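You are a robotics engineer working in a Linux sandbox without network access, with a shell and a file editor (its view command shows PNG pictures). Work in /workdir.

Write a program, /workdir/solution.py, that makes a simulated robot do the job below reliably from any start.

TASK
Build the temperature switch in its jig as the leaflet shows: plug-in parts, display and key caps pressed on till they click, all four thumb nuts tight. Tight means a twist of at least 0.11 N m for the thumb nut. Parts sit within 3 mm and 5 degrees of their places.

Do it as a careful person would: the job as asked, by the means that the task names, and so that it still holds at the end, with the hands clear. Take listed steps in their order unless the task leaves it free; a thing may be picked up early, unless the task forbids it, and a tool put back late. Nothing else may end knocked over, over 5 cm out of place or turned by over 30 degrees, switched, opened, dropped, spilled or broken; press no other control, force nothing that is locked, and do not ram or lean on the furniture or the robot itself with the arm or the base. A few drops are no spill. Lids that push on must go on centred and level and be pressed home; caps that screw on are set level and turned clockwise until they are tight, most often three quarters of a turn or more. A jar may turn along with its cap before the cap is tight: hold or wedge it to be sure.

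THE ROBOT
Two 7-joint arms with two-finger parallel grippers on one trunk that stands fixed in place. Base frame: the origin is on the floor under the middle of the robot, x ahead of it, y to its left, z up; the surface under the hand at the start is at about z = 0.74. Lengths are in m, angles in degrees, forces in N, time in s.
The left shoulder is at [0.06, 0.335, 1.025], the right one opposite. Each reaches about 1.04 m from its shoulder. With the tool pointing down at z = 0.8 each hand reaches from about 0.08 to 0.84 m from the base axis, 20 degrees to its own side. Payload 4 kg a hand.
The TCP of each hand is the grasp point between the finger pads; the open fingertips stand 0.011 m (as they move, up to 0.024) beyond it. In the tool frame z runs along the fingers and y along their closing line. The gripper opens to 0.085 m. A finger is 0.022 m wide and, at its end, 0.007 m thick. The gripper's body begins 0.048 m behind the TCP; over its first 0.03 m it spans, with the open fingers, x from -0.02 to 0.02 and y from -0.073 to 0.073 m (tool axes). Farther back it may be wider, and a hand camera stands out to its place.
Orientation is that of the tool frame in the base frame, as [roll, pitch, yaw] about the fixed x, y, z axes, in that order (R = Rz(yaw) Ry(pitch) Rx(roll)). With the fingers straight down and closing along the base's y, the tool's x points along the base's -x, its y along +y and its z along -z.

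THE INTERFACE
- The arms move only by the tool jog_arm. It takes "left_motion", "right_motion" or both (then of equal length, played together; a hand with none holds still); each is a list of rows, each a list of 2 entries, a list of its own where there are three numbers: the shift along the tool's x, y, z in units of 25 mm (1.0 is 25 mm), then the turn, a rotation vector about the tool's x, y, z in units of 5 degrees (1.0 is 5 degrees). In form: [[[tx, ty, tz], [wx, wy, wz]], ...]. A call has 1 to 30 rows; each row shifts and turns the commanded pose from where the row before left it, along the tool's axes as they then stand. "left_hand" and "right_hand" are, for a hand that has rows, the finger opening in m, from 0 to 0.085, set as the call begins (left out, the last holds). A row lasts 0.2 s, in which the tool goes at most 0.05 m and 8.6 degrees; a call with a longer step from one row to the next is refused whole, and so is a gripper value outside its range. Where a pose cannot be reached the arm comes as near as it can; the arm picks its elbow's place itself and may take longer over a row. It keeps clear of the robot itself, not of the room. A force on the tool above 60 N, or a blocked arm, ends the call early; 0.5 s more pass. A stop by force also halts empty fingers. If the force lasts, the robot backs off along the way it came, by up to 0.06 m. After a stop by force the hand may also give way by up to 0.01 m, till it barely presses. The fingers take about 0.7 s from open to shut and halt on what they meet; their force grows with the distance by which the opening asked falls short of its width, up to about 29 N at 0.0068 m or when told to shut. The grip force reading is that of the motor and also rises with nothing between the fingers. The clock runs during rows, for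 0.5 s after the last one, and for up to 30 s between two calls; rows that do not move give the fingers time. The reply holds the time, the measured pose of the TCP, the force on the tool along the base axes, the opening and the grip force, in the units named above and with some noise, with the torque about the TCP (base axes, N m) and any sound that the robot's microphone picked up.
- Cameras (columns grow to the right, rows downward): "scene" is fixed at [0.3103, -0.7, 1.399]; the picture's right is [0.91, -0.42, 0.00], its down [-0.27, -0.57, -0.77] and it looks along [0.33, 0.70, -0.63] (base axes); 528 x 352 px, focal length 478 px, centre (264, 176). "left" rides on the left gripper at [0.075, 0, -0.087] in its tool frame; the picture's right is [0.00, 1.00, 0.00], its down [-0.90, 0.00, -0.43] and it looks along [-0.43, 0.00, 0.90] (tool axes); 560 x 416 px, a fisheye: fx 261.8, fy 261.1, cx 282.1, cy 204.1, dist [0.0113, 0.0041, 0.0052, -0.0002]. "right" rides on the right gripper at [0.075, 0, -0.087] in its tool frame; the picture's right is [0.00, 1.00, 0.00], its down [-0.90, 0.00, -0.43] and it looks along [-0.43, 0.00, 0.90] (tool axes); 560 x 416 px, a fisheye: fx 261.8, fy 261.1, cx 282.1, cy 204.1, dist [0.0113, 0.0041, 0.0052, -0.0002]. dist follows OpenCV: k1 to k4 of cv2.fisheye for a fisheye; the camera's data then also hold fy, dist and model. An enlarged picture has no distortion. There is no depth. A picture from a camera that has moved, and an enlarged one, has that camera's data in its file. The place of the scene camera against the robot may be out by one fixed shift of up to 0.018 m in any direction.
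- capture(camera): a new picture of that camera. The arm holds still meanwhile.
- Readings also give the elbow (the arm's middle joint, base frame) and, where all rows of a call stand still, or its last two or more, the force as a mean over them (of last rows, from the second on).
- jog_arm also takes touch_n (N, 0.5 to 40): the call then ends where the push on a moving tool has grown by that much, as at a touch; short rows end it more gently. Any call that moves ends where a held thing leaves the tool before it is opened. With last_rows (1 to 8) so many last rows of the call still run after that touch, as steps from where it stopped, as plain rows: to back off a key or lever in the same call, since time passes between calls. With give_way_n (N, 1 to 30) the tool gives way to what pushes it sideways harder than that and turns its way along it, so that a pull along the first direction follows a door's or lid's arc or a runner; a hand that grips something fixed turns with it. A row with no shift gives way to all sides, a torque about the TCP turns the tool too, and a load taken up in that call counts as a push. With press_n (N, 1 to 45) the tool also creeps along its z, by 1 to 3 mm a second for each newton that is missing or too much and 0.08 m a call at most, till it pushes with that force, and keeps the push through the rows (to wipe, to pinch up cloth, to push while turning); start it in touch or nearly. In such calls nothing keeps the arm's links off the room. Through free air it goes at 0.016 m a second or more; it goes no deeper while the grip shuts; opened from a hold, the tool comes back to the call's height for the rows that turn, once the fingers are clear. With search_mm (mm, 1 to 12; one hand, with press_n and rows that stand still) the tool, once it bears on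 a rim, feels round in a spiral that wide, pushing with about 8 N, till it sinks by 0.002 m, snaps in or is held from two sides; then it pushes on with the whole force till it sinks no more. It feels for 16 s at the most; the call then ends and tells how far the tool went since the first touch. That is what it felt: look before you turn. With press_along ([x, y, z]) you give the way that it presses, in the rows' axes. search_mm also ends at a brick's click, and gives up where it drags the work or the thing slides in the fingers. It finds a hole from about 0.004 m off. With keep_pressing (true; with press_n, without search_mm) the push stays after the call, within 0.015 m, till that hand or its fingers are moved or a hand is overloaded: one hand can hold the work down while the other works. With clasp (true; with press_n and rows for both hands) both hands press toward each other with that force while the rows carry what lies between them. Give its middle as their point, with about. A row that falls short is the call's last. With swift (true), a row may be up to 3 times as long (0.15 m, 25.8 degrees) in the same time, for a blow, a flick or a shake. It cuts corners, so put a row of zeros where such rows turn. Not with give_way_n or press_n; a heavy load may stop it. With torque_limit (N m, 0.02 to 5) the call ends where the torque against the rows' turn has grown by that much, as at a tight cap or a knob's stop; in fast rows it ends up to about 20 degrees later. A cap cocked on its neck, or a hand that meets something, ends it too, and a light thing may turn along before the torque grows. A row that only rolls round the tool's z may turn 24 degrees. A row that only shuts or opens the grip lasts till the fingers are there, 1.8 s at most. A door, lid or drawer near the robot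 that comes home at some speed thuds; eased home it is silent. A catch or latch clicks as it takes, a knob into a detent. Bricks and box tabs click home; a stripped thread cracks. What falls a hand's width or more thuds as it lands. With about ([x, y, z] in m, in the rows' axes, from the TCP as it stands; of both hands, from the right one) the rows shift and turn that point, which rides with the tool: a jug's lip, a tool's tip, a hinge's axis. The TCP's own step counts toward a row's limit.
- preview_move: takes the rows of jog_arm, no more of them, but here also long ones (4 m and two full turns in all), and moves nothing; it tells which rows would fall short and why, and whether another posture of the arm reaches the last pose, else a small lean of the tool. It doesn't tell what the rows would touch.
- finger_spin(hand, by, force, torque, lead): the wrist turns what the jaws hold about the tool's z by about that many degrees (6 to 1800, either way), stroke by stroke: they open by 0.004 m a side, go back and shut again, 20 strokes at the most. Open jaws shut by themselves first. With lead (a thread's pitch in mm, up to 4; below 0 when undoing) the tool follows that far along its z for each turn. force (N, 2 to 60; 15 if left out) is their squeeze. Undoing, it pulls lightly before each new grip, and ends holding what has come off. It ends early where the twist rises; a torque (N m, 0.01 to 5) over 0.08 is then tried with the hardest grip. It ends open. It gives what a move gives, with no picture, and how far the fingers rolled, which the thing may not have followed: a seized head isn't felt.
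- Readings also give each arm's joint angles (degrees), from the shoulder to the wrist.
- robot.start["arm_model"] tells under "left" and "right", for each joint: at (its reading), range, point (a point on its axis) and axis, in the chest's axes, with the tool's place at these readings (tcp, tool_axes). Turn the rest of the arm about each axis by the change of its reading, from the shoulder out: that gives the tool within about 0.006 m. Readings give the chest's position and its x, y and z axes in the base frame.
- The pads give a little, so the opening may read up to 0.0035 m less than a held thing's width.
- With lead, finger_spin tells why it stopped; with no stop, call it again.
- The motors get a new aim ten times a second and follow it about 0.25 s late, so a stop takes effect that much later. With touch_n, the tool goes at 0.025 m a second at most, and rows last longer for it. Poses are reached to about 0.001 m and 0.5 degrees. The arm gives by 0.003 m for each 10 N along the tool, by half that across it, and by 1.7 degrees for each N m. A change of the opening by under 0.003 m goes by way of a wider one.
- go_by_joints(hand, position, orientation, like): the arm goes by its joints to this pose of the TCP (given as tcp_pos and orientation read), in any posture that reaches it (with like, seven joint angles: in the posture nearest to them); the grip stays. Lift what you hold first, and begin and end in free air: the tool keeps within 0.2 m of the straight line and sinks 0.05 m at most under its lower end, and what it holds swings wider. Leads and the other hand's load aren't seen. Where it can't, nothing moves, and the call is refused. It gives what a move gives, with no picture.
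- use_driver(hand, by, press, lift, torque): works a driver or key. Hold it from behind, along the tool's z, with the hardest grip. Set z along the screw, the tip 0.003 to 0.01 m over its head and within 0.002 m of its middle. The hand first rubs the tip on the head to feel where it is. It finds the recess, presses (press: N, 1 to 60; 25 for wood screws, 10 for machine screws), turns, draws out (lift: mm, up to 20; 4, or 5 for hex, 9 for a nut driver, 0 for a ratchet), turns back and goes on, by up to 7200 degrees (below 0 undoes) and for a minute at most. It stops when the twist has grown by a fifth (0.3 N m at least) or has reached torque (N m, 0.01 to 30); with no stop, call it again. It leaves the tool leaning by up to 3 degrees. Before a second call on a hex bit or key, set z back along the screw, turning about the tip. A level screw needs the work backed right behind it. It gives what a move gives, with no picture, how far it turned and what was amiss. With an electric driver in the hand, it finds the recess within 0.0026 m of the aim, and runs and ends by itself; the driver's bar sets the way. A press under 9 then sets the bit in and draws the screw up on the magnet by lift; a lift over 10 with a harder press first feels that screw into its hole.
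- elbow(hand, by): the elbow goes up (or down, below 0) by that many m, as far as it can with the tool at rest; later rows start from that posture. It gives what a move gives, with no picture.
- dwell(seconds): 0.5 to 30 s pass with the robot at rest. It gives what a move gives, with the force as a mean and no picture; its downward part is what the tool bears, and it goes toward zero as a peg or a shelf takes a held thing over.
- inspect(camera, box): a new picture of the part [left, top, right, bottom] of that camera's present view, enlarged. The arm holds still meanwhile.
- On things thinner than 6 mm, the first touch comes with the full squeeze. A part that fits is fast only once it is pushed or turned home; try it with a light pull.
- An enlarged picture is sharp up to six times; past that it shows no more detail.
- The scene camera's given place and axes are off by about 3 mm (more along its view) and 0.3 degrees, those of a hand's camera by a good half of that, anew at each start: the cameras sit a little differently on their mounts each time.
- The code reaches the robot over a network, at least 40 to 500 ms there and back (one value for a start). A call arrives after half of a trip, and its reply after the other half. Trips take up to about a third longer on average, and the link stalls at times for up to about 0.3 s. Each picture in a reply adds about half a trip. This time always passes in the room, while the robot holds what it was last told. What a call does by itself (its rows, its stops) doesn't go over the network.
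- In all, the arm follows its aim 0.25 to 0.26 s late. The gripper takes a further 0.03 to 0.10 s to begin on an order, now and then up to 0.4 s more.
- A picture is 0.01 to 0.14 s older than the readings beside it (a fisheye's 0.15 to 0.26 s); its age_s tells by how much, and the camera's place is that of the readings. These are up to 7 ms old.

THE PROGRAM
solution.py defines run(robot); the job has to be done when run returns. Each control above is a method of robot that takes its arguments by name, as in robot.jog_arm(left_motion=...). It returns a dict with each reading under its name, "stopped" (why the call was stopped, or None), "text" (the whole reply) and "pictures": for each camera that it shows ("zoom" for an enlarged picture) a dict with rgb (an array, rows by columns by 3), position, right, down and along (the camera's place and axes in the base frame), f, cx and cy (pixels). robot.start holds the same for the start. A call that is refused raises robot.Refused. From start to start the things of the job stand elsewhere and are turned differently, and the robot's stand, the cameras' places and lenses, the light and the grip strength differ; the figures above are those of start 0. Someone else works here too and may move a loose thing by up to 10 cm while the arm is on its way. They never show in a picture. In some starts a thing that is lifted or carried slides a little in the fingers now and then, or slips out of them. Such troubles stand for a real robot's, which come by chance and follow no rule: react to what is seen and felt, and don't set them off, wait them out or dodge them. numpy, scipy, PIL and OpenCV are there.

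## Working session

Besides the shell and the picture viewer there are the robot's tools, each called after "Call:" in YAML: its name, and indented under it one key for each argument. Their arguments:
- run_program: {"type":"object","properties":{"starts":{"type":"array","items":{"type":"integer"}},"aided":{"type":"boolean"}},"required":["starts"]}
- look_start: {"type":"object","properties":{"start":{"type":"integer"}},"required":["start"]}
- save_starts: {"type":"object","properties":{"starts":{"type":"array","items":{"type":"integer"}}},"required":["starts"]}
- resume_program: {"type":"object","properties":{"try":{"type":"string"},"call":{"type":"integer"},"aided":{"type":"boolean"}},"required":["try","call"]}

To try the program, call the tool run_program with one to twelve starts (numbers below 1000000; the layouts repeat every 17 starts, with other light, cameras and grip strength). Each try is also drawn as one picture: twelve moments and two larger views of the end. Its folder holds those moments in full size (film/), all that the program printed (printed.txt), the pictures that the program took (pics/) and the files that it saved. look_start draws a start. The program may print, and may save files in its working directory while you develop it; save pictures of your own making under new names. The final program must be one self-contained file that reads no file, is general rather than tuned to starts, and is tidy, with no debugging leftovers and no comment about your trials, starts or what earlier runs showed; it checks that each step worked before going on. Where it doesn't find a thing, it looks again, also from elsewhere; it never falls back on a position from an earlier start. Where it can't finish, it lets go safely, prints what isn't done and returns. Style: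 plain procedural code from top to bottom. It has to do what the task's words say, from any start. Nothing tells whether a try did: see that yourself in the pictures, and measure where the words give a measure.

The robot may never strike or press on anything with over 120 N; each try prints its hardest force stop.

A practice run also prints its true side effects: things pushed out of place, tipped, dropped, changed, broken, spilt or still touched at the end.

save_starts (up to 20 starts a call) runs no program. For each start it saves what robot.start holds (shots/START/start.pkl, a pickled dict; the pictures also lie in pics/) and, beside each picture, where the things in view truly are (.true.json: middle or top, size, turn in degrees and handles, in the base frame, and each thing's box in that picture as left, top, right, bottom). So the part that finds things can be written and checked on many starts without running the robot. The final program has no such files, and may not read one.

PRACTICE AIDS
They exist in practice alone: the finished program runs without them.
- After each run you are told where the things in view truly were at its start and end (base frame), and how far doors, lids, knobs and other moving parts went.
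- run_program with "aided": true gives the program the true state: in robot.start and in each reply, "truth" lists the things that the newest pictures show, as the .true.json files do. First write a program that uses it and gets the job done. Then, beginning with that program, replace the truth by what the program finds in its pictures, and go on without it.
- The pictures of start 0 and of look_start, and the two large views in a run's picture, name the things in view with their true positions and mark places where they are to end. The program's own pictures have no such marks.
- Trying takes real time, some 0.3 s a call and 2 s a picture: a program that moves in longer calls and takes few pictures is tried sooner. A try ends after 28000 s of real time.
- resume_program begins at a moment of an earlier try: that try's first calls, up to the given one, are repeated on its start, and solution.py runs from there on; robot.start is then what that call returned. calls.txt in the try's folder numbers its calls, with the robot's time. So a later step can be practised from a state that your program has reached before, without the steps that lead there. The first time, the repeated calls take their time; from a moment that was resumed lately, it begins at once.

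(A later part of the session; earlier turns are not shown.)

```bash
cd /workdir; cat src/a_motion.py src/b_models.py
```

```text
"""Builds the temperature switch in its jig, step by step as the leaflet shows.

Lengths are in mm and angles in degrees. Poses are 4 x 4 matrices in the base frame. A part's own frame has its origin
in the middle of its foot, X along the case to the right, Y to the back and Z up.
"""
from itertools import product
from types import SimpleNamespace

import cv2
import numpy as np
from scipy import ndimage
from scipy.spatial.transform import Rotation

SIDE = {'left': 1, 'right': -1}
X, Y, Z = np.eye(3)
DOWN = np.diag([-1., 1., -1., 1.])
STILL = [[0, 0, 0], [0, 0, 0]]
UPPER_ARM, FOREARM, WRIST_TO_TCP, LONGEST_REACH = 420.8, 314.4, 309.5, 727
FINGER_SECTIONS = ((0, 7, 11), (4, 7, 11), (6.5, 14, 8), (11, 7, 11), (14, 14, 8), (20, 7, 11), (26, 14, 11), (38, 14, 14),
                   (46, 30, 20), (56, 33, 20))  # distance from the tip, thickness, half width
PARKED, PARKED_JOINTS = np.array([430, 400, 1020]), [-20, 12, -12, 98, 2, 70, 98]
S = SimpleNamespace()


# ---------------------------------------------------------------- poses

def unit(v):
    return v / np.maximum(np.linalg.norm(v, axis=-1, keepdims=True), 1e-9)


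def shift(*v):
    pose = np.eye(4)
    pose[:3, 3] = np.hstack(v)
    return pose


def turn(rotation_vector):
    pose = np.eye(4)
    pose[:3, :3] = cv2.Rodrigues(np.radians(np.asarray(rotation_vector, float)))[0]
    return pose


def inverse(pose):
    return np.linalg.inv(pose)


def carry(pose, points):
    return np.asarray(points, float) @ pose[:3, :3].T + pose[:3, 3]


def placed(position, pose):
    """The orientation of pose at another position."""
    return shift(position - pose[:3, 3]) @ pose


def rotation_of(pose):
    return np.degrees(Rotation.from_matrix(pose[:3, :3]).as_rotvec())


def angle_between(a, b):
    return np.degrees(np.arccos(np.clip(np.dot(unit(a), unit(b)), -1, 1)))


def tilt_of(pose):
    return angle_between(Z, pose[:3, 2])


def swing(a, b):
    """The shortest rotation vector that takes direction a to direction b."""
    return unit(np.cross(a, b)) * angle_between(a, b)


def pointing_down(position, yaw):
    return shift(position) @ turn(Z * yaw) @ DOWN


# ---------------------------------------------------------------- arms

def tool(hand):
    pose = shift(np.array(S.reply[hand + '_tcp_pos']) * 1000)
    pose[:3, :3] = Rotation.from_euler('xyz', S.reply[hand + '_orientation'], degrees=True).as_matrix()
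    return pose


def opening(hand):
    return S.reply[hand + '_opening'] * 1000


def tip_length(width):
    """How far the fingertips stand beyond the TCP at this opening."""
    return np.interp(width, [0, 24, 38, 51, 70, 85], [24.0, 23.9, 22.6, 20.6, 16.3, 11.0])


def shoulder(hand):
    return np.array([60, 335 * SIDE[hand], 1025.])


def posture(hand, poses, swivel=30):
    """Distance from shoulder to wrist, bend of the wrist and roll of the hand, for one pose or a stack of them."""
    arm = poses[..., :3, 3] - WRIST_TO_TCP * poses[..., :3, 2] - shoulder(hand)
    reach = np.linalg.norm(arm, axis=-1, keepdims=True)
    along = arm / reach
    across = unit(np.cross(Z, along))
    outward = np.cos(np.radians(swivel)) * np.cross(along, across) + np.sin(np.radians(swivel)) * SIDE[hand] * across
    part = np.minimum((reach ** 2 + UPPER_ARM ** 2 - FOREARM ** 2) / (2 * reach), UPPER_ARM)
    forearm = unit(arm - part * along - np.sqrt(UPPER_ARM ** 2 - part ** 2) * outward)
    x, y, z = np.einsum('...ij,...i->j...', poses[..., :3, :3], forearm)
    return reach[..., 0], np.degrees(np.arccos(z)), -np.degrees(np.arctan2(SIDE[hand] * y, x))


def reachable(hand, poses):
    """Whether the arm gets there clear of its joint limits, the trunk and the other hand, wherever it puts its elbow."""
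    x, y, _ = np.moveaxis(poses[..., :3, 3] - WRIST_TO_TCP * poses[..., :3, 2], -1, 0)
    good = (x > 290) & (SIDE[hand] * y > -260) & (np.hypot(x - PARKED[0], SIDE[hand] * y + PARKED[1]) > 230)
    for swivel in (10, 60):
        reach, bend, roll = posture(hand, poses, swivel)
        good = good & (reach < LONGEST_REACH) & (reach > 420) & (bend > 22) & (bend < 110) & (abs(roll) < 158)
    return good


def lean_and_yaw(pose):
    lean = swing(-Z, pose[:3, 2])
    upright = turn(-lean) @ pose
    return lean, np.degrees(np.arctan2(-upright[1, 0], -upright[0, 0]))


def rows_between(hand, start, goal, step):
    """Rows of jog_arm along a straight line, easing in and out; the hand rolls the way round that its last joint allows."""
    (lean, yaw), (goal_lean, goal_yaw) = lean_and_yaw(start), lean_and_yaw(goal)
    way, roll = goal[:3, 3] - start[:3, 3], (goal_yaw - yaw + 180) % 360 - 180
    if abs(roll) > 25:
        by_joint = SIDE[hand] * (posture(hand, start)[2] - posture(hand, goal)[2])
        roll += 360 * round((by_joint - roll) / 360)
    size = max(np.linalg.norm(way) / step, (abs(roll) + np.linalg.norm(goal_lean - lean)) / 8.3)
    if size < 1e-4:
        return []
    count = int(size) + 3 if size > 0.1 else 1
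    pace = np.minimum(np.minimum(np.arange(count) + 1, count - np.arange(count)), 3)
    rows, last = [], start
    for t in np.cumsum(pace) / pace.sum():
        pose = shift(start[:3, 3] + way * t) @ turn(lean + (goal_lean - lean) * t) @ turn(Z * (yaw + roll * t)) @ DOWN
        change, last = inverse(last) @ pose, pose
        rows.append([(change[:3, 3] / 25).tolist(), (rotation_of(change) / 5).tolist()])
    return rows


def jog(hand, rows, width=None, **options):
    """Plays the rows and tells whether they ran to their end."""
    if width is not None:
        options[hand + '_hand'] = float(np.clip(width, 0, 85)) / 1000
    for first in range(0, len(rows), 30):
        S.reply = S.robot.jog_arm(**{hand + '_motion': rows[first:first + 30]}, **options)
        S.clicked |= any(sound in str(S.reply.get('heard')) for sound in ('snap', 'click'))
        if S.reply['stopped']:
            break
    if S.reply['stopped'] or 'press_n' in options:
        S.aim[hand] = tool(hand)
    return not S.reply['stopped']


def move(hand, *goals, step=45, rest=1, width=None, **options):
    """Goes through the poses in straight lines and tells whether the last one was reached."""
    rows, last = [], S.aim[hand]
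    for goal in goals:
        rows, last = rows + rows_between(hand, last, goal, step), goal
    if not jog(hand, rows + [STILL] * rest, width, **options):
        return False
    error = inverse(last) @ tool(hand)
    arrived = np.linalg.norm(error[:3, 3]) < 6 and np.linalg.norm(rotation_of(error)) < 3
    S.aim[hand] = last @ shift(0.3 * error[:3, 3]) @ turn(0.3 * rotation_of(error)) if arrived else tool(hand)
    return arrived


def settle(hand, goal, within):
    """Corrects what the joints' friction leaves: a sideways error, or too deep a reach."""
    for _ in range(6):
        error = (inverse(goal) @ tool(hand))[:3, 3]
        if np.linalg.norm(error[:2]) < within and error[2] < 0.9 or not move(hand, goal @ shift(-0.3 * error), rest=2, touch_n=4):
            return


def hand_points(width):
    """Points on the fingers, the gripper's body, the wrist and the camera, in the tool frame."""
    points = []
    for depth, thick, half in FINGER_SECTIONS:
        points += [(x, side * (width / 2 + y), tip_length(width) - depth)
                   for x, y, side in product(np.linspace(-half, half, 8), (0, thick / 2, thick), (1, -1))]
    points += [(45 * np.cos(a), 50 * np.sin(a), z) for a, z in product(np.arange(20) * np.pi / 10, range(-80, -320, -20))]
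    points += product((50, 75, 102), range(-22, 23, 11), (-68, -85, -105, -125))
    points += product((-45, -62), range(-26, 27, 13), (-75, -90, -105, -125))
    points += product((-20, 0, 20), range(-60, 61, 15), (-48, -62))
    return np.array(points)


def hand_and_load():
    if S.held is None:
        return hand_points(85)
    return np.vstack([hand_points(S.held.width), carry(S.held.pose, corners_of(S.held.part))])


def hang_of(pose):
    """How far the hand or its load reaches under the TCP."""
    return max(25, -(hand_and_load() @ pose[2, :3]).min())


def hang_between(*poses):
    """The same at its worst, while the hand rolls and leans from one pose to the other."""
    x, y, z = hand_and_load().T
    leans = np.radians(np.linspace(0, max(angle_between(-Z, pose[:3, 2]) for pose in poses), 8))[:, None]
    return max(25, (np.hypot(x, y) * np.sin(leans) + z * np.cos(leans)).max())


def above(pose, hang=None):
    """Backed off steeply till all that hangs under the TCP clears the studs."""
    aside = -pose[:2, 2] / max(-pose[2, 2], 2 * np.linalg.norm(pose[:2, 2]))
    return shift(np.array([*aside, 1]) * max(0, S.mat + 66 + (hang or hang_of(pose)) - pose[2, 3])) @ pose


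def drawn_in(hand, pose):
    """Drawn toward the robot till it is within reach and the hand can turn there, clear of leaflet and bins."""
    for _ in range(40):
        if posture(hand, pose)[0] < LONGEST_REACH and (map_at(S.wall_distance, pose[:3, 3]) > 85 or pose[2, 3] > S.mat + 200):
            break
        pose = shift(5 * unit(np.array([500, 100 * SIDE[hand]]) - pose[:2, 3]), 0) @ pose
    return pose


def park(hand):
    """Takes the hand out of the way and leaves the arm in a posture from which it reaches its side of the table."""
    start = above(S.aim[hand])
    high = placed(np.maximum(drawn_in(hand, start)[:3, 3], [0, -1000, S.mat + 170]), start)
    rest = pointing_down(PARKED * [1, SIDE[hand], 1], 90 * SIDE[hand])
    arrived = move(hand, start, high, rest) or S.reply['stopped'] and move(hand, above(S.aim[hand]), high, rest)
    if arrived and abs(np.subtract(S.reply[hand + '_joint angles'], PARKED_JOINTS)).max() < 60:
        return
    try:
        S.reply = S.robot.go_by_joints(hand=hand, position=(rest[:3, 3] / 1000).tolist(), like=PARKED_JOINTS,
                                       orientation=Rotation.from_matrix(rest[:3, :3]).as_euler('xyz', degrees=True).tolist())
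    except S.robot.Refused:
        print('The', hand, 'arm cannot get out of the way.')
    S.aim[hand] = tool(hand)


def travel(hand, goal, rest=1, width=None):
    """Up, across and gently down to the goal. An arm that falls short tries once more from its resting posture."""
    for again in (False, True):
        if again:
            park(hand)
        start, end, hang = above(S.aim[hand]), above(goal), hang_between(S.aim[hand], goal)
        across, low = [drawn_in(hand, above(pose, hang)) for pose in (start, end)], end[2, 3] > goal[2, 3]
        arrived = move(hand, start, *across, end, rest=1 if low else rest, width=width)
        arrived = arrived and (not low or move(hand, goal, step=10, rest=rest, touch_n=5))
        if arrived or S.reply['stopped']:
            break
    return arrived


def take_turn(hand):
    """Only one hand at a time is over the table."""
    if S.working not in (hand, None):
        park(S.working)
    S.working = hand


# ---------------------------------------------------------------- shapes of the parts
# An edge sample is a row: point, direction, the normals of the two faces that meet there, radius of the rounding, length.

SQUARE = ((-1, -1), (1, -1), (1, 1), (-1, 1))


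def line(start, end, normal_a=Z, normal_b=Z, radius=0.0):
    start, end = np.array(start, float), np.array(end, float)
    length = np.linalg.norm(end - start)
    count = int(np.clip(length / 1.2, 2, 14))
    return [[*(start + (end - start) * (i + 0.5) / count), *unit(end - start), *normal_a, *normal_b, radius, length / count]
            for i in range(count)]


def ring(x, y, z, diameter, normal=Z, rounding=None):
    """A printed circle or a hole; with a rounding, the rim of a cylinder."""
    count = int(np.clip(diameter * 2.6, 8, 28))
    inset = rounding or 0
    spokes = [np.array([np.cos(a), np.sin(a), 0]) for a in np.arange(count) * 2 * np.pi / count]
    return [[*([x, y, z] + spoke * (diameter / 2 - inset) - normal * inset), *np.cross(Z, spoke), *normal,
             *(spoke if rounding else normal), inset, np.pi * diameter / count] for spoke in spokes]


def polygon(corners, normal=Z):
    return [row for a, b in zip(corners, corners[1:] + corners[:1]) for row in line(a, b, normal, normal)]


def rectangle(x, y, z, length, width, normal=Z):
    return polygon([(x + i * length / 2, y + j * width / 2, z) for i, j in SQUARE], normal)


def shaft(x, y, low, high, diameter):
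    """The two sides of a cylinder, wherever it is seen from."""
    return line((x, y, low), (x, y, high), 0 * Z, 0 * Z, diameter / 2) + line((x, y, high), (x, y, low), 0 * Z, 0 * Z, diameter / 2)


def block(size, rounding=0.5):
    half, rows = np.array(size) / 2 - rounding, []
    for (along, a, b), i, j in product(((X, Y, Z), (Y, Z, X), (Z, X, Y)), (1, -1), (1, -1)):
        middle = Z * size[2] / 2 + (i * a + j * b) * half
        rows += line(middle - along * half, middle + along * half, i * a, j * b, rounding)
    return rows


def cylinder(size, rounding=0.5):
    return shaft(0, 0, rounding, size[2] - rounding, size[0]) + ring(0, 0, size[2], size[0], Z, rounding) + ring(0, 0, 0, size[0], -Z, rounding)


def model(colour, area, size, shape, marks=(), rounding=0.5, **traits):
    """area: of its patch of colour from above. tips: height of the fingertips over its foot when it is fitted.
    spots: points and their colours. back: their colour from behind. either_way: may be fitted turned end for end. reversible: also upside down.
    raised: heights over the ground at which to look for its foot. lettering: pale strokes on its top.
    socket: width and height of the sockets by which a board can be gripped, and places for that along X.
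    fixtures: what stands on a board, each as x, y, length, width and top."""
    usual = dict(colour=colour, area=area, size=np.array(size, float), round=shape is cylinder, large=size[0] > 100,
                 edges=np.array((shape(size, rounding) if shape else []) + list(marks)),
                 spots=[(np.array(size) * (0.25 * i, 0.25 * j, 0.6), colour) for i, j in SQUARE], back=colour,
                 either_way=shape is cylinder, reversible=False, raised=(0,), lettering=[], socket=None, fixtures=[])
    return SimpleNamespace(**{**usual, **traits})


def corners_of(part):
    return np.array(list(product((-0.5, 0.5), (-0.5, 0.5), (0, 1)))) * part.size


def middle_of(part, pose):
    return carry(pose, Z * part.size[2] / 2)


def extent(part, direction):
    if part.round:
        return part.size[0] * np.hypot(*direction[:2]) + part.size[2] * abs(direction[2])
    return abs(direction) @ part.size


def socket_walls(x, length, width, top):
    return [wall for i in (1, -1) for wall in ((x + i * (length / 2 - 1), 0, 2, width, top), (x, i * (width / 2 - 1), length, 2, top))]


def at_each(places, make):
    return [row for x, y in places for row in make(x, y)]


STUDS = [(52, 20.5), (-52, -20.5), (-52, 20.5), (52, -20.5)]
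STUD_TOP = 46.15
KEYS = {'green': (34, -11.5), 'yellow': (34, 11.5), 'blue': (-34, -11.5), 'red': (-34, 11.5)}
BOARD = ([row for row in block((115.8, 50.85, 1.6), 0) if row[2] > 1.5] + rectangle(0, 0, 0, 115.8, 50.85, -Z)
         + at_each(STUDS, lambda x, y: ring(x, y, 1.6, 5.25) + ring(x, y, 0, 5.25, -Z)))

MODELS = {
    'jig': model('dark', 7500, (144.7, 79.8, STUD_TOP), None,
                 rectangle(0, 0, -1.6, 144.7, 79.8) + polygon([(-8.7, -13.85, 0.4), (0, -24.6, 0.4), (8.7, -13.85, 0.4)])
                 + at_each(STUDS, lambda x, y: shaft(x, y, 8, 44, 4) + ring(x, y, STUD_TOP, 1.9)),
                 spots=[((0, -18, 0), 'white'), ((0, 18, 0), 'dark'), ((0, 35, -2), 'wood')], raised=(3, 6, 9)),
    'studs': model(None, 0, (108, 45, STUD_TOP), None, at_each(STUDS, lambda x, y: shaft(x, y, 32, 44, 4) + ring(x, y, STUD_TOP, 1.9))),
    'power board': model('green', 6300, (115.8, 50.85, 1.6), None,
                         BOARD + rectangle(-35, 0, 6.55, 20.35, 23.85) + rectangle(-11, 0, 6.55, 10.45, 23.85)
                         + ring(11, 0, 6.55, 17.35) + rectangle(35, 0, 6.55, 16.9, 24.85),
                         spots=[((30 * i, 19 * j, 1.6), 'green') for i, j in SQUARE],
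                         tips=-2.5, raised=(0, 9, 12), socket=(23.85, 6.55, (-11, -20, -28, 28)),
                         fixtures=socket_walls(-35, 20.35, 23.85, 6.55) + socket_walls(-11, 10.45, 23.85, 6.55)
                         + socket_walls(11, 17.35, 17.35, 6.55) + socket_walls(35, 16.9, 24.85, 6.55)),
    'display board': model('red', 6300, (115.8, 50.85, 1.6), None,
                           BOARD + rectangle(0, 0, 5.8, 48.65, 28.7)
                           + at_each(KEYS.values(), lambda x, y: rectangle(x, y, 4.9, 10.95, 10.95)),
                           spots=[((x + 3.8 * i, y + 3.8 * j, 4.9), colour) for colour, (x, y) in KEYS.items() for i, j in SQUARE],
                           tips=-2.5, raised=(0, 9, 12), socket=(28.7, 5.8, (0, -8, 8, -16, 16)),
                           fixtures=socket_walls(0, 48.65, 28.7, 5.8)
                           + at_each(KEYS.values(), lambda x, y: [(x, y, 10.95, 10.95, 4.9), (x, y, 5, 5, 9.4)])),
    'cover': model('dark', 10500, (124, 59, 41.05), block,
                   rectangle(0, 0, 41.1, 51.4, 31.5) + at_each(STUDS, lambda x, y: ring(x, y, 41.05, 4.75))
                   + at_each(KEYS.values(), lambda x, y: ring(x, y, 41.1, 17.8) + ring(x, y, 41.1, 14.1)),
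                   spots=[((x + 5.65 * i, y + 5.65 * j, 41), colour) for colour, (x, y) in KEYS.items() for i, j in SQUARE],
                   tips=24),
    'connector': model('green', 390, (11.8, 20, 15.9), block,
                       ring(0, 5, 16.05, 3.6) + ring(0, -5, 16.05, 3.6)
                       + at_each(SQUARE, lambda x, y: polygon([(6 * x, 5 * y + 1.8 * i, 9.65 + 2 * j) for i, j in SQUARE], x * X)),
                       0.7, tips=7, either_way=True),
    'buzzer': model('dark', 190, (11.9, 11.9, 15), cylinder, ring(0, 0, 15, 2.5), 0.75, tips=7),
    'fuse': model('orange', 160, (5.7, 19, 18), block,
                  [row for i in (1, -1) for row in rectangle(0, 6 * i, 18, 1.45, 2.85) + line((2.7 * i, -9, 5.3), (2.7 * i, 9, 5.3), i * X, i * X)],
                  1, tips=7.5, either_way=True),
    'relay': model('blue', 400, (15.3, 18.9, 16.7), block, (), 0.9, tips=7,
                   lettering=[[(-4.7, 1), (-3.7, 1.6), (-3.7, -1.4)], [(-4.7, -1.45), (0, -1.45)],
                              [(-1.8, 1), (-1, 1.6), (-0.1, 1), (-1.8, -1.2)], [(2.4, 1.6), (3.7, -1.5), (5, 1.6)]]),
    'pillar': model('white', 90, (10, 10, 22), cylinder, ring(0, 0, 22, 4.6) + ring(0, 0, 0, 4.6, -Z), 0.05,
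                    spots=[((0, 0, 11), 'pale')], back='pale', tips=12, reversible=True),
    'display': model('blue', 800, (44, 24, 11.55), block, rectangle(0, 0, 11.55, 39.05, 19), 0.4, back='grey', tips=5.7, either_way=True),
    'nut': model('yellow', 205, (15, 15, 11), None,
                 shaft(0, 0, 3, 11, 14.65) + ring(0, 0, 11, 14.65, Z, 0.05) + ring(0, 0, 3, 14.65, -Z, 0.05) + ring(0, 0, 11, 4.25)
                 + ring(0, 0, 0, 9.6, -Z) + ring(0, 0, 0, 4.25, -Z), tips=6, round=True, either_way=True),
    **{colour + ' cap': model(colour, 145, (10.8, 10.8, 11.85), None,
                              shaft(0, 0, 0, 11.2, 10.8) + ring(0, 0, 11.85, 10.8, Z, 0.7) + ring(0, 0, 0, 10.8, -Z, 0.05) + ring(0, 0, 0, 4, -Z),
                              tips=4, round=True, either_way=True) for colour in KEYS},
}


def seat(name, host, x, y, z, entry, closing=0, rests=0):
    """A part's place on its host. entry: how far over that place it first meets the host. closing: turn of the grip.
    rests: how far over that place it comes to rest before it is screwed down."""
    return SimpleNamespace(name=name, host=host, offset=shift(x, y, z) @ turn(Z * closing), entry=entry, rests=rests, clicks='board' in host)


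LEAFLET = [
    seat('power board', 'studs', 0, 0, 5, STUD_TOP - 5),
    *[seat(name, 'power board', x, 0, 1.6, 5.1) for name, x in (('connector', 35), ('buzzer', 11), ('fuse', -11), ('relay', -35))],
    *[seat('pillar', 'studs', x, y, 6.6, STUD_TOP - 6.6, 45 * np.sign(x * y)) for x, y in STUDS],
    seat('display board', 'studs', 0, 0, 28.6, STUD_TOP - 28.6),
    *[seat(colour + ' cap', 'display board', x, y, 5.4, 4, 60 * np.sign(x * y)) for colour, (x, y) in KEYS.items()],
    seat('display', 'display board', 0, 0, 1.6, 4.2),
    seat('cover', 'studs', 0, 0, 0, STUD_TOP),
    *[seat('nut', 'cover', x, y, 41, STUD_TOP - 41, 45 * np.sign(x * y), 4) for x, y in STUDS],
]
```

```bash
cd /workdir; cat src/c_vision.py src/d_survey.py
```

```text
# ---------------------------------------------------------------- pictures

def stated_camera(picture):
    camera = shift(np.array(picture['position']) * 1000)
    camera[:3, :3] = Rotation.from_matrix(np.array([picture['right'], picture['down'], picture['along']]).T).as_matrix()
    return camera


def view_of(hand, picture):
    """The camera's place is reckoned from the tool's, so that what a hand sees and where it goes agree."""
    camera = placed((tool(hand) @ S.camera_on_tool[hand])[:3, 3], stated_camera(picture))
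    tones = np.log(cv2.GaussianBlur(picture['rgb'].astype(np.float32), (0, 0), 0.9) + 12)
    return SimpleNamespace(hand=hand, camera=camera, f=picture['f'], centre=np.array([picture['cx'], picture['cy']]) - 0.5, tones=tones)


def look(hand, point, radius):
    """An enlarged picture of what lies within radius of the point."""
    ray = carry(inverse(tool(hand) @ S.camera_on_tool[hand]), point)
    middle = np.array([282, 204]) + 262 * np.radians(angle_between(Z, ray)) * unit(ray[:2])
    half = max(46, 262 * np.arctan(radius / np.linalg.norm(ray)))
    middle = np.clip(middle, 10, [550, 406])
    box = np.clip([*(middle - half), *(middle + half)], 0, [560, 416, 560, 416])
    return view_of(hand, S.robot.inspect(camera=hand, box=[int(v) for v in box])['pictures']['zoom'])


def camera_of(view):
    return view.camera @ S.mount[view.hand]


def pixels(view, points, to_camera=None):
    seen = carry(inverse(camera_of(view)) if to_camera is None else to_camera, points)
    return view.centre + view.f * seen[..., :2] / np.maximum(seen[..., 2:], 1)


def sample(view, places):
    places = places.astype(np.float32)
    return cv2.remap(view.tones, places[..., 0], places[..., 1], cv2.INTER_LINEAR, borderMode=cv2.BORDER_REPLICATE)


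def in_picture(view, places):
    return ((places > 3) & (places < np.array(view.tones.shape[1::-1]) - 4)).all(-1)


def from_above(view, corner, shape, cell):
    """The picture on a level grid that starts at corner (rows along x, columns along y), and where it has content."""
    rows, columns = np.indices(shape)
    places = pixels(view, corner + cell * np.stack([rows, columns, 0 * rows], -1))
    blur = 0.4 * cell * view.f / (camera_of(view)[2, 3] - corner[2])
    soft = SimpleNamespace(tones=cv2.GaussianBlur(view.tones, (0, 0), max(blur, 0.3)))
    return sample(soft, places), in_picture(view, places)


def onto_level(view, points, z):
    """Where the camera's rays through the points meet the level z."""
    eye = camera_of(view)[:3, 3]
    return eye + (points - eye) * ((z - eye[2]) / (points[..., 2:] - eye[2]))


def colours(hand, tones, ground_light):
    """Masks of the colours that matter, with the camera's colour cast taken out."""
    red, blue = np.moveaxis(tones[..., ::2] - tones[..., 1:2] - S.cast[hand], -1, 0)
    light = tones.mean(-1) - ground_light
    grey = np.hypot(red, blue) < 0.11
    return {'blue': (blue - red > 0.28) & (blue > 0.11),
            'green': (red + blue < -0.14) & (red < -0.08),
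            'red': (red > 0.27) & (blue > -0.45 * red),
            'orange': (red > 0.33) & (blue <= -0.45 * red) & (blue > -2.2 * red),
            'yellow': (blue < np.where(light > 0.25, -0.1, -0.38)) & (red > -0.08) & (blue <= -2.2 * red),
            'white': grey & (light > 0.14),
            'dark': (np.hypot(red, blue) < 0.17) & (light < -0.42),
            'dim': (np.hypot(red, blue) < 0.14) & (cv2.medianBlur(light.astype(np.float32), 5) < 0.02),
            'grey': grey,
            'pale': (np.hypot(red, blue) < 0.3) & (light > -1),
            'wood': (red > 0.09) & (red < 0.36) & (abs(blue + 1.3 * red) < 0.11)}


# ---------------------------------------------------------------- fitting a shape to pictures

def outline(part, pose, view):
    """The edges that the camera can see: points and directions in the part's frame, and their lengths as seen."""
    point, direction, normal_a, normal_b, radius, length = np.split(part.edges, [3, 6, 9, 12, 13], axis=1)
    ray = unit(carry(inverse(pose), camera_of(view)[:3, 3]) - point)
    facing_a, facing_b = (ray * normal_a).sum(1), (ray * normal_b).sum(1)
    across, outward = np.cross(direction, ray), unit(normal_a + normal_b)
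    smooth = ~outward.any(1)
    side = np.where((across * outward).sum(1) < 0, -1, 1)[:, None]
    outward = np.where((smooth | (facing_a * facing_b < 0))[:, None], side * unit(across), outward)
    seen = smooth | (np.maximum(facing_a, facing_b) > 0.15)
    return (point + radius * outward)[seen], direction[seen], (length[:, 0] * np.linalg.norm(across, axis=1))[seen]


def edge_maps(view, corner, count, cell):
    """How clearly an edge runs through each cell of a level grid, for eight directions."""
    tones, inside = from_above(view, corner, (count, count), cell)
    along_x, along_y = np.gradient(tones, axis=(0, 1))
    slopes = [np.linalg.norm(np.cos(a) * along_y - np.sin(a) * along_x, axis=2) for a in np.arange(8) * np.pi / 8]
    maps = []
    for k, slope in enumerate(slopes):
        sharp = np.maximum(slope - np.maximum(slopes[k - 4], cv2.GaussianBlur(slope, (0, 0), 3)), 0) ** 2
        maps.append(np.where(inside, cv2.dilate(sharp / (sharp + 0.025 ** 2), np.ones((3, 3))) - 0.4, 0).astype(np.float32))
    return maps


def search(part, views, guesses, span, earlier=()):
    """Slides each guess up to span along x and y to where the pictures show its edges best, and earlier ones don't. Best first."""
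    cell = max(0.4, part.size.max() / 110)
    middle = np.mean([middle_of(part, pose) for pose in guesses], axis=0)
    steps, margin = int(span / cell), int((0.6 * np.linalg.norm(part.size) + 15) / cell)
    corner = middle - (steps + margin) * cell * (X + Y)
    views, weights = [*views, *earlier], [1] * len(views) + [-len(views) / 4] * len(earlier)
    maps = [edge_maps(view, corner, 2 * (steps + margin) + 1, cell) for view in views]
    results = []
    for pose in guesses:
        score = np.zeros((2 * steps + 1, 2 * steps + 1), np.float32)
        for view, edges, weight in zip(views, maps, weights):
            points, directions, lengths = outline(part, pose, view)
            start, end = (onto_level(view, carry(pose, p), middle[2]) for p in (points, points + 0.1 * directions))
            kinds = np.round(np.arctan2(*(end - start).T[1::-1]) * 8 / np.pi).astype(int) % 8
            cells = np.clip(np.round((start - corner)[:, :2] / cell).astype(int) - steps, 0, 2 * margin)
            for kind, (i, j), length in zip(kinds.tolist(), cells.tolist(), (weight * lengths).tolist()):
                score += length * edges[kind][i:i + len(score), j:j + len(score)]
        best = np.array(np.unravel_index(np.argmax(score), score.shape))
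        results.append((score.max(), shift((best - steps) * cell, 0) @ pose))
    return sorted(results, key=lambda result: -result[0])


def match_edges(part, pose, view, reach):
    """Looks across each edge of the model, up to reach, for the nearest clear edge in the picture."""
    points, directions, lengths = outline(part, pose, view)
    places = pixels(view, carry(pose, points))
    along = unit(pixels(view, carry(pose, points + 0.1 * directions)) - places)
    across = along[:, ::-1] * [-1, 1]
    scale = view.f / np.linalg.norm(camera_of(view)[:3, 3] - middle_of(part, pose))
    width = max(reach * scale, 1.5)
    offsets = np.arange(-round(2 * width) - 3, round(2 * width) + 4) / 2
    profile = sum(sample(view, (places + along * t)[:, None] + across[:, None] * offsets[:, None]) for t in (-2, 0, 2)) / 3
    slope, offsets = np.linalg.norm(profile[:, 2:] - profile[:, :-2], axis=2), offsets[2:-2]
    before, here, after = slope[:, :-2], slope[:, 1:-1], slope[:, 2:]
    clear = here ** 2 / (here ** 2 + 0.02 ** 2) * ((here >= before) & (here > after))
    pick = np.arange(len(points)), np.argmax(clear * here ** 0.5 * np.exp(-(offsets / width) ** 2), axis=1)
    bend = np.minimum((before - 2 * here + after)[pick], -1e-6)
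    offset = offsets[pick[1]] + np.clip(0.25 * (before - after)[pick] / bend, -0.25, 0.25)
    lengths = lengths * in_picture(view, places)
    return SimpleNamespace(points=points, found=places + across * offset[:, None], across=across, scale=scale,
                           lengths=lengths, clear=clear[pick], error=offset / scale)


def nudge(part, pose, change):
    """The pose shifted along the part's axes and turned about its middle."""
    return pose @ shift(Z * part.size[2] / 2 + change[:3]) @ turn(change[3:6]) @ shift(-Z * part.size[2] / 2)


FREE, LEVEL, FLAT = (9, 9, 9, 20, 20, 20), (9, 9, 9, 0, 0, 20), (9, 9, 0, 0, 0, 20)


def fit(part, views, pose, freedom=FREE, reaches=(1.5, 0.8, 0.4, 0.3), calibrate=False):
    """The pose that lays the model's edges on those of the pictures. With calibrate, corrects the cameras' mounts too."""
    hands = list(SIDE) if calibrate else []
    spread = np.hstack([freedom] + [(3, 3, 3, 0.4, 0.4, 0.4)] * len(hands))

    def apply(x):
        change = (x * spread).reshape(-1, 6)
        return nudge(part, start, change[0]), {**S.mount, **{h: shift(c[:3]) @ turn(c[3:]) for h, c in zip(hands, change[1:])}}

    def misfit(x):
        trial, mounts = apply(x)
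        errors = [((pixels(v, m.points, inverse(v.camera @ mounts[v.hand]) @ trial) - m.found) * m.across).sum(1) / m.scale
                  for v, m in zip(views, matches)]
        return np.concatenate(errors)

    start, x = pose, np.zeros(len(spread))
    for reach in reaches:
        matches = [match_edges(part, pose, view, reach) for view in views]
        trust = np.concatenate([m.clear * np.minimum(m.lengths, 2) for m in matches])
        slopes = np.array([misfit(x + 1e-3 * step) - misfit(x - 1e-3 * step) for step in np.eye(len(x))]).T / 2e-3
        for _ in range(4):
            errors = misfit(x)
            weighted = slopes.T * trust / (1 + (errors / (0.3 * reach)) ** 2) / 0.3 ** 2
            x = x - np.linalg.solve(weighted @ slopes + np.eye(len(x)), weighted @ errors + x)
        pose, S.mount = apply(x)
    return pose


def agreement(part, views, pose):
    """Length of the model's edges that the pictures show, and length of all that should be seen."""
    matches = [match_edges(part, pose, view, 0.4) for view in views]
    return (sum(m.lengths @ (m.clear * np.exp(-(m.error / max(0.3, 1.2 / m.scale)) ** 2)) for m in matches),
            sum(m.lengths.sum() for m in matches) + 1e-6)


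def share_seen(part, views, pose):
    return np.divide(*agreement(part, views, pose))


def has_colours(part, views, pose):
    """The largest share of the part's spots that show their colour in one picture."""
    shares = []
    for view in views:
        tones = sample(view, pixels(view, carry(pose, [point for point, _ in part.spots]))[None])[0]
        masks = colours(view.hand, tones, np.percentile(view.tones[::8, ::8].mean(2), 65))
        from_behind = carry(inverse(pose), camera_of(view)[:3, 3])[2] < part.size[2]
        shares.append(np.mean([masks[part.back if from_behind else colour][i] for i, (_, colour) in enumerate(part.spots)]))
    return max(shares)


def legibility(part, views, pose):
    """Over zero where the pictures show the lettering on the part's top the right way round, under zero where they should but don't."""
    if not part.lettering:
        return 0
    strokes = [np.round(10 * np.array(stroke) + [62, 30]).astype(np.int32) for stroke in part.lettering]
    pattern = cv2.GaussianBlur(cv2.polylines(np.zeros((61, 125), np.float32), strokes, False, 1, 6), (0, 0), 2)
    top = np.stack(np.meshgrid(np.arange(-70, 71) / 10, np.arange(-40, 41) / 10, part.size[2]), -1)[:, :, 0]
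    return max([cv2.matchTemplate(sample(view, pixels(view, carry(pose, top))).mean(2), pattern, cv2.TM_CCOEFF_NORMED).max() - 0.5
                for view in views if unit(carry(inverse(pose), camera_of(view)[:3, 3]))[2] > 0.25], default=0)


def resting_poses(part, place, levels, lying):
    """The ways in which the part may rest at this place: upright, or else on any other face."""
    faces = [0 * X]
    if lying:
        faces = [X * 90, X * 180] if part.round else [X * 90, X * -90, Y * 90, Y * -90, X * 180]
    poses = []
    for face, level in product(faces, levels):
        height = abs(turn(face)[2, :3]) @ part.size / 2
        yaws = [0] if part.round and face[0] != 90 else np.arange(0, 360, 6 if part.size.max() < 30 else 4)
        poses += [shift(place[:2], level + height) @ turn(Z * yaw) @ turn(face) @ shift(-Z * part.size[2] / 2) for yaw in yaws]
    return poses


def add_distinct(poses, ranked):
    """The poses and the first five of the ranked ones that are unlike them."""
    wanted = len(poses) + 5
    for _, pose in ranked:
        if len(poses) < wanted and all(abs(pose - other)[:3, :3].max() > 0.3 or abs(pose - other).max() > 3 for other in poses):
            poses = poses + [pose]
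    return poses


def best_fit(part, views, guesses, span, freedom=FREE, earlier=()):
    """Refines the best few guesses, each also turned end for end. Gives merit, share of edges seen and pose."""
    poses, results = add_distinct([], search(part, views, guesses, span)), []
    for pose in add_distinct(poses, search(part, views, guesses, span, earlier) if earlier else []):
        pose = fit(part, views, pose, freedom, np.array([5, 3.5, 2, 1, 0.8]) * max(0.4, part.size.max() / 150))
        may_be_upturned = freedom == FREE and (not part.large or tilt_of(pose) > 30)
        for flip in [0 * Z] + ([] if part.round else [Z * 180]) + ([X * 180, Y * 180] if may_be_upturned else []):
            twin = fit(part, views, nudge(part, pose, np.hstack([0 * Z, flip])), freedom, (0.7, 0.4, 0.3))
            shown, expected = agreement(part, views, twin)
            if has_colours(part, views, twin) >= 0.5:
                by_chance = max(0.4, 0.25 + 0.5 * share_seen(part, earlier, twin))
                results.append((shown - by_chance * expected + 80 * legibility(part, views, twin), shown / expected, twin))
    return max(results, key=lambda result: result[0], default=(-np.inf, 0, guesses[0]))


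# ---------------------------------------------------------------- survey of the table

MAP_CORNER, MAP_SHAPE, UNSEEN = np.array([300., -580.]), (700, 1160), 55
MAT_THICKNESS, BASE_OVER_MAT = 11, 6
BLOB_COLOURS = ('blue', 'green', 'red', 'orange', 'yellow', 'white', 'dark', 'wood')


def disc(radius):
    return cv2.getStructuringElement(cv2.MORPH_ELLIPSE, (2 * radius + 1, 2 * radius + 1))


def opened(mask, radius):
    return cv2.morphologyEx(mask.astype(np.uint8), cv2.MORPH_OPEN, disc(radius))


def painted(heights, points, value):
    """Raises the map to value within the convex outline of the points."""
    hull = cv2.convexHull(np.round((points[:, :2] - MAP_CORNER)[:, ::-1] * 16).astype(np.int32))
    return np.maximum(heights, cv2.fillConvexPoly(np.zeros_like(heights), hull, float(value), shift=4))


def map_at(grid, points):
    cells = np.clip(np.round(points[..., :2] - MAP_CORNER).astype(int), 0, np.array(MAP_SHAPE) - 1)
    return grid[cells[..., 0], cells[..., 1]]


def overview(offset=(0, 0)):
    """Eight pictures that cover the table between them."""
    views = []
    for hand in sorted(SIDE, key=lambda h: h != S.working):
        take_turn(hand)
        for y in (70 + offset[1], 300 + offset[1]):
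            travel(hand, pointing_down([650 + offset[0], SIDE[hand] * (y + 75), 1010], 90 * SIDE[hand]), width=85, rest=3)
            views += [look(hand, [x, SIDE[hand] * (y + 40), S.mat], 158) for x in (540, 765)]
    return views


def chart(views):
    """Finds the mat, the tall things beside it and the patches of colour that may be parts."""
    flats = [from_above(view, np.array([*MAP_CORNER, S.mat]), MAP_SHAPE, 1) for view in views]
    for hand in SIDE:
        tones = np.vstack([flat[inside][::7] for view, (flat, inside) in zip(views, flats) if view.hand == hand])
        chroma = tones[:, ::2] - tones[:, 1:2]
        S.cast[hand] = np.median(chroma[abs(chroma[:, 0] - chroma[:, 1]) < 0.2], axis=0)
    seen = np.any([inside for _, inside in flats], axis=0)
    plain, wood = seen.copy(), np.zeros_like(seen)
    for view, (flat, inside) in zip(views, flats):
        masks = colours(view.hand, flat, 0)
        smooth = np.hypot(*np.gradient(flat.mean(2))) < 0.035
        plain &= ~inside | masks['grey'] & smooth
        wood |= inside & masks['wood']
    _, labels, stats, _ = cv2.connectedComponentsWithStats(opened(plain, 3))
    plain = labels == 1 + np.argmax(stats[1:, cv2.CC_STAT_AREA])
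    centre, size, angle = cv2.minAreaRect(np.argwhere(plain).astype(np.float32))
    rim = cv2.boxPoints((centre, np.array(size) + 7, angle)) + MAP_CORNER
    S.on_mat = painted(np.zeros(MAP_SHAPE, np.float32), rim, 1) > 0
    S.blobs, pale = [], np.zeros_like(seen)
    for view, (flat, inside) in zip(views, flats):
        known = (plain & inside).astype(np.float32)
        light = flat.mean(2)
        weight, total = (cv2.blur(cv2.blur(image, (45, 45)), (45, 45)) for image in (known, known * light))
        usual = (known * light).sum() / max(known.sum(), 1)
        masks = colours(view.hand, flat, (total + 0.02 * usual) / (weight + 0.02))
        ground = inside & (masks['wood'] | S.on_mat & masks['grey'] & ~masks['dark'])
        masks['wood'] = masks['wood'] & (cv2.erode(S.on_mat.astype(np.uint8), disc(7)) > 0)
        pale |= inside & ~masks['dark']
        S.blobs += [blob for colour in BLOB_COLOURS for blob in blobs_in(view, masks[colour] & inside, ground, inside, colour)]
        shining = opened(sharply_outlined(flat) & masks['dim'], 4) & inside
        S.blobs += [blob for blob in blobs_in(view, shining, ground, inside, 'dark') if likeness(MODELS['buzzer'], blob) > 0.68]
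    S.blobs.sort(key=lambda blob: blob.slant)
    S.blobs = [blob for i, blob in enumerate(S.blobs) if not any(
        other.colour == blob.colour and other.view is not blob.view and other.area > 0.5 * blob.area
        and np.linalg.norm(other.place - blob.place) < 3 + 0.7 * other.area ** 0.5 for other in S.blobs[:i])]
    walls = tall_things(seen & ~wood & ~S.on_mat & pale)
    S.wall_distance = cv2.distanceTransform(1 - walls, cv2.DIST_L2, 5) - cv2.distanceTransform(walls, cv2.DIST_L2, 5)
    S.chart_is_new = True


def tall_things(mask):
    """The large areas of the mask, with their holes and bays filled."""
    walls = np.zeros(MAP_SHAPE, np.uint8)
    for contour in cv2.findContours(opened(mask, 6), cv2.RETR_EXTERNAL, cv2.CHAIN_APPROX_SIMPLE)[0]:
        area, hull = cv2.contourArea(contour), cv2.convexHull(contour)
        if area > 4000:
            cv2.fillPoly(walls, [hull if cv2.contourArea(hull) < 1.5 * area else contour], 1)
    return cv2.morphologyEx(walls, cv2.MORPH_CLOSE, disc(20))


def sharply_outlined(flat):
    """All but the large smooth areas. Unlike shadows, things have a sharp outline."""
    smooth = np.linalg.norm(np.gradient(flat, axis=(0, 1)), axis=(0, 3)) < 0.075
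    _, labels, stats, _ = cv2.connectedComponentsWithStats(smooth.astype(np.uint8), connectivity=4)
    return ~smooth | (stats[labels, cv2.CC_STAT_AREA] < 400)


def blobs_in(view, mask, ground, inside, colour):
    """Patches of the mask that have mat or table round most of them."""
    mask = opened(cv2.morphologyEx(mask.astype(np.uint8), cv2.MORPH_CLOSE, disc(1)), 1)
    blobs = []
    for contour in cv2.findContours(mask, cv2.RETR_EXTERNAL, cv2.CHAIN_APPROX_NONE)[0]:
        hull = cv2.convexHull(contour)[:, 0, ::-1].astype(float)
        area, middle = cv2.contourArea(cv2.convexHull(contour)) + len(contour) / 2, contour[:, 0, ::-1].mean(0)
        edge = contour[:, 0, ::-1] + 0.0
        around = [edge + unit(edge - middle) * distance + MAP_CORNER for distance in (4, 8, 12)]
        grounded = max(map_at(ground, band).sum() / max(map_at(inside, band).sum(), 0.5 * len(band)) for band in around)
        if not {'dark': 100, 'wood': 4}.get(colour, 10) < area < 18000 or grounded < (0.55 if area < 2000 else 0.35):
            continue
        height = S.mat + {'white': 20, 'wood': 3}.get(colour, 9)
        points = onto_level(view, np.column_stack([hull + MAP_CORNER, np.full(len(hull), S.mat)]), height)
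        place = onto_level(view, np.array([*(middle + MAP_CORNER), S.mat]), height)
        slant = angle_between(Z, camera_of(view)[:3, 3] - place) + 90 * (not map_at(inside, around[0]).all())
        blobs.append(SimpleNamespace(colour=colour, place=place, points=points, area=area, slant=slant, view=view))
    return blobs


def likeness(part, blob):
    """The share of the edges of the upright part that the patch's picture shows."""
    if part.large or blob.view is None:
        return 0.7
    return best_fit(part, [blob.view], resting_poses(part, blob.place, [map_at(ground_heights(), blob.place)], False), 7, FLAT)[1]


def encloses(points, point, margin):
    """Whether the point lies within the outline of the points, as seen from above."""
    return cv2.pointPolygonTest(cv2.convexHull(points[:, :2].astype(np.float32)), point[:2].tolist(), True) > -margin


def covers(part, pose, point, margin):
    return encloses(carry(pose, corners_of(part)), point, margin)


def on_jig(point, margin=0):
    return S.jig is not None and covers(MODELS['jig'], S.jig, point, margin)


def forget(part, pose):
    """Strikes the patches that belong to this part from the chart."""
    S.blobs = [blob for blob in S.blobs
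               if blob.area > 4 * part.area or not covers(part, pose, blob.place, 2 if blob.colour == 'wood' else 5)]


def remember(part, pose):
    points = carry(pose, corners_of(part))
    S.blobs.append(SimpleNamespace(colour=part.colour, place=middle_of(part, pose), points=points, area=part.area, view=None))


def ground_heights():
    return np.where(S.on_mat, S.mat, S.mat - MAT_THICKNESS).astype(np.float32)


def obstacle_heights():
    """The height of whatever stands on each square mm."""
    heights = ground_heights() + 3.5 * np.clip(-S.wall_distance, 0, 80)
    heights[:, :UNSEEN] = heights[:, -UNSEEN:] = S.mat + 120
    for blob in S.blobs:
        if not on_jig(blob.place):
            tall = 8 if blob.colour == 'wood' else 50 if blob.colour == 'dark' and blob.area > 2000 else 21
            heights = painted(heights, blob.points, S.mat + tall)
    heights = painted(heights, carry(S.jig, corners_of(MODELS['jig'])), S.jig[2, 3])
    for points in S.left_behind:
        heights = painted(heights, points, points[:, 2].max())
    for x, y in STUDS:
        heights = painted(heights, carry(S.hosts['studs'], [(x + 2 * i, y + 2 * j, 0) for i, j in SQUARE]), S.jig[2, 3] + STUD_TOP)
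    for part, pose in S.built:
        for x, y, length, width, top in [(0, 0, *part.size)] + part.fixtures:
            heights = painted(heights, carry(pose, [(x + i * length / 2, y + j * width / 2, 0) for i, j in SQUARE]), pose[2, 3] + top)
    return heights
```

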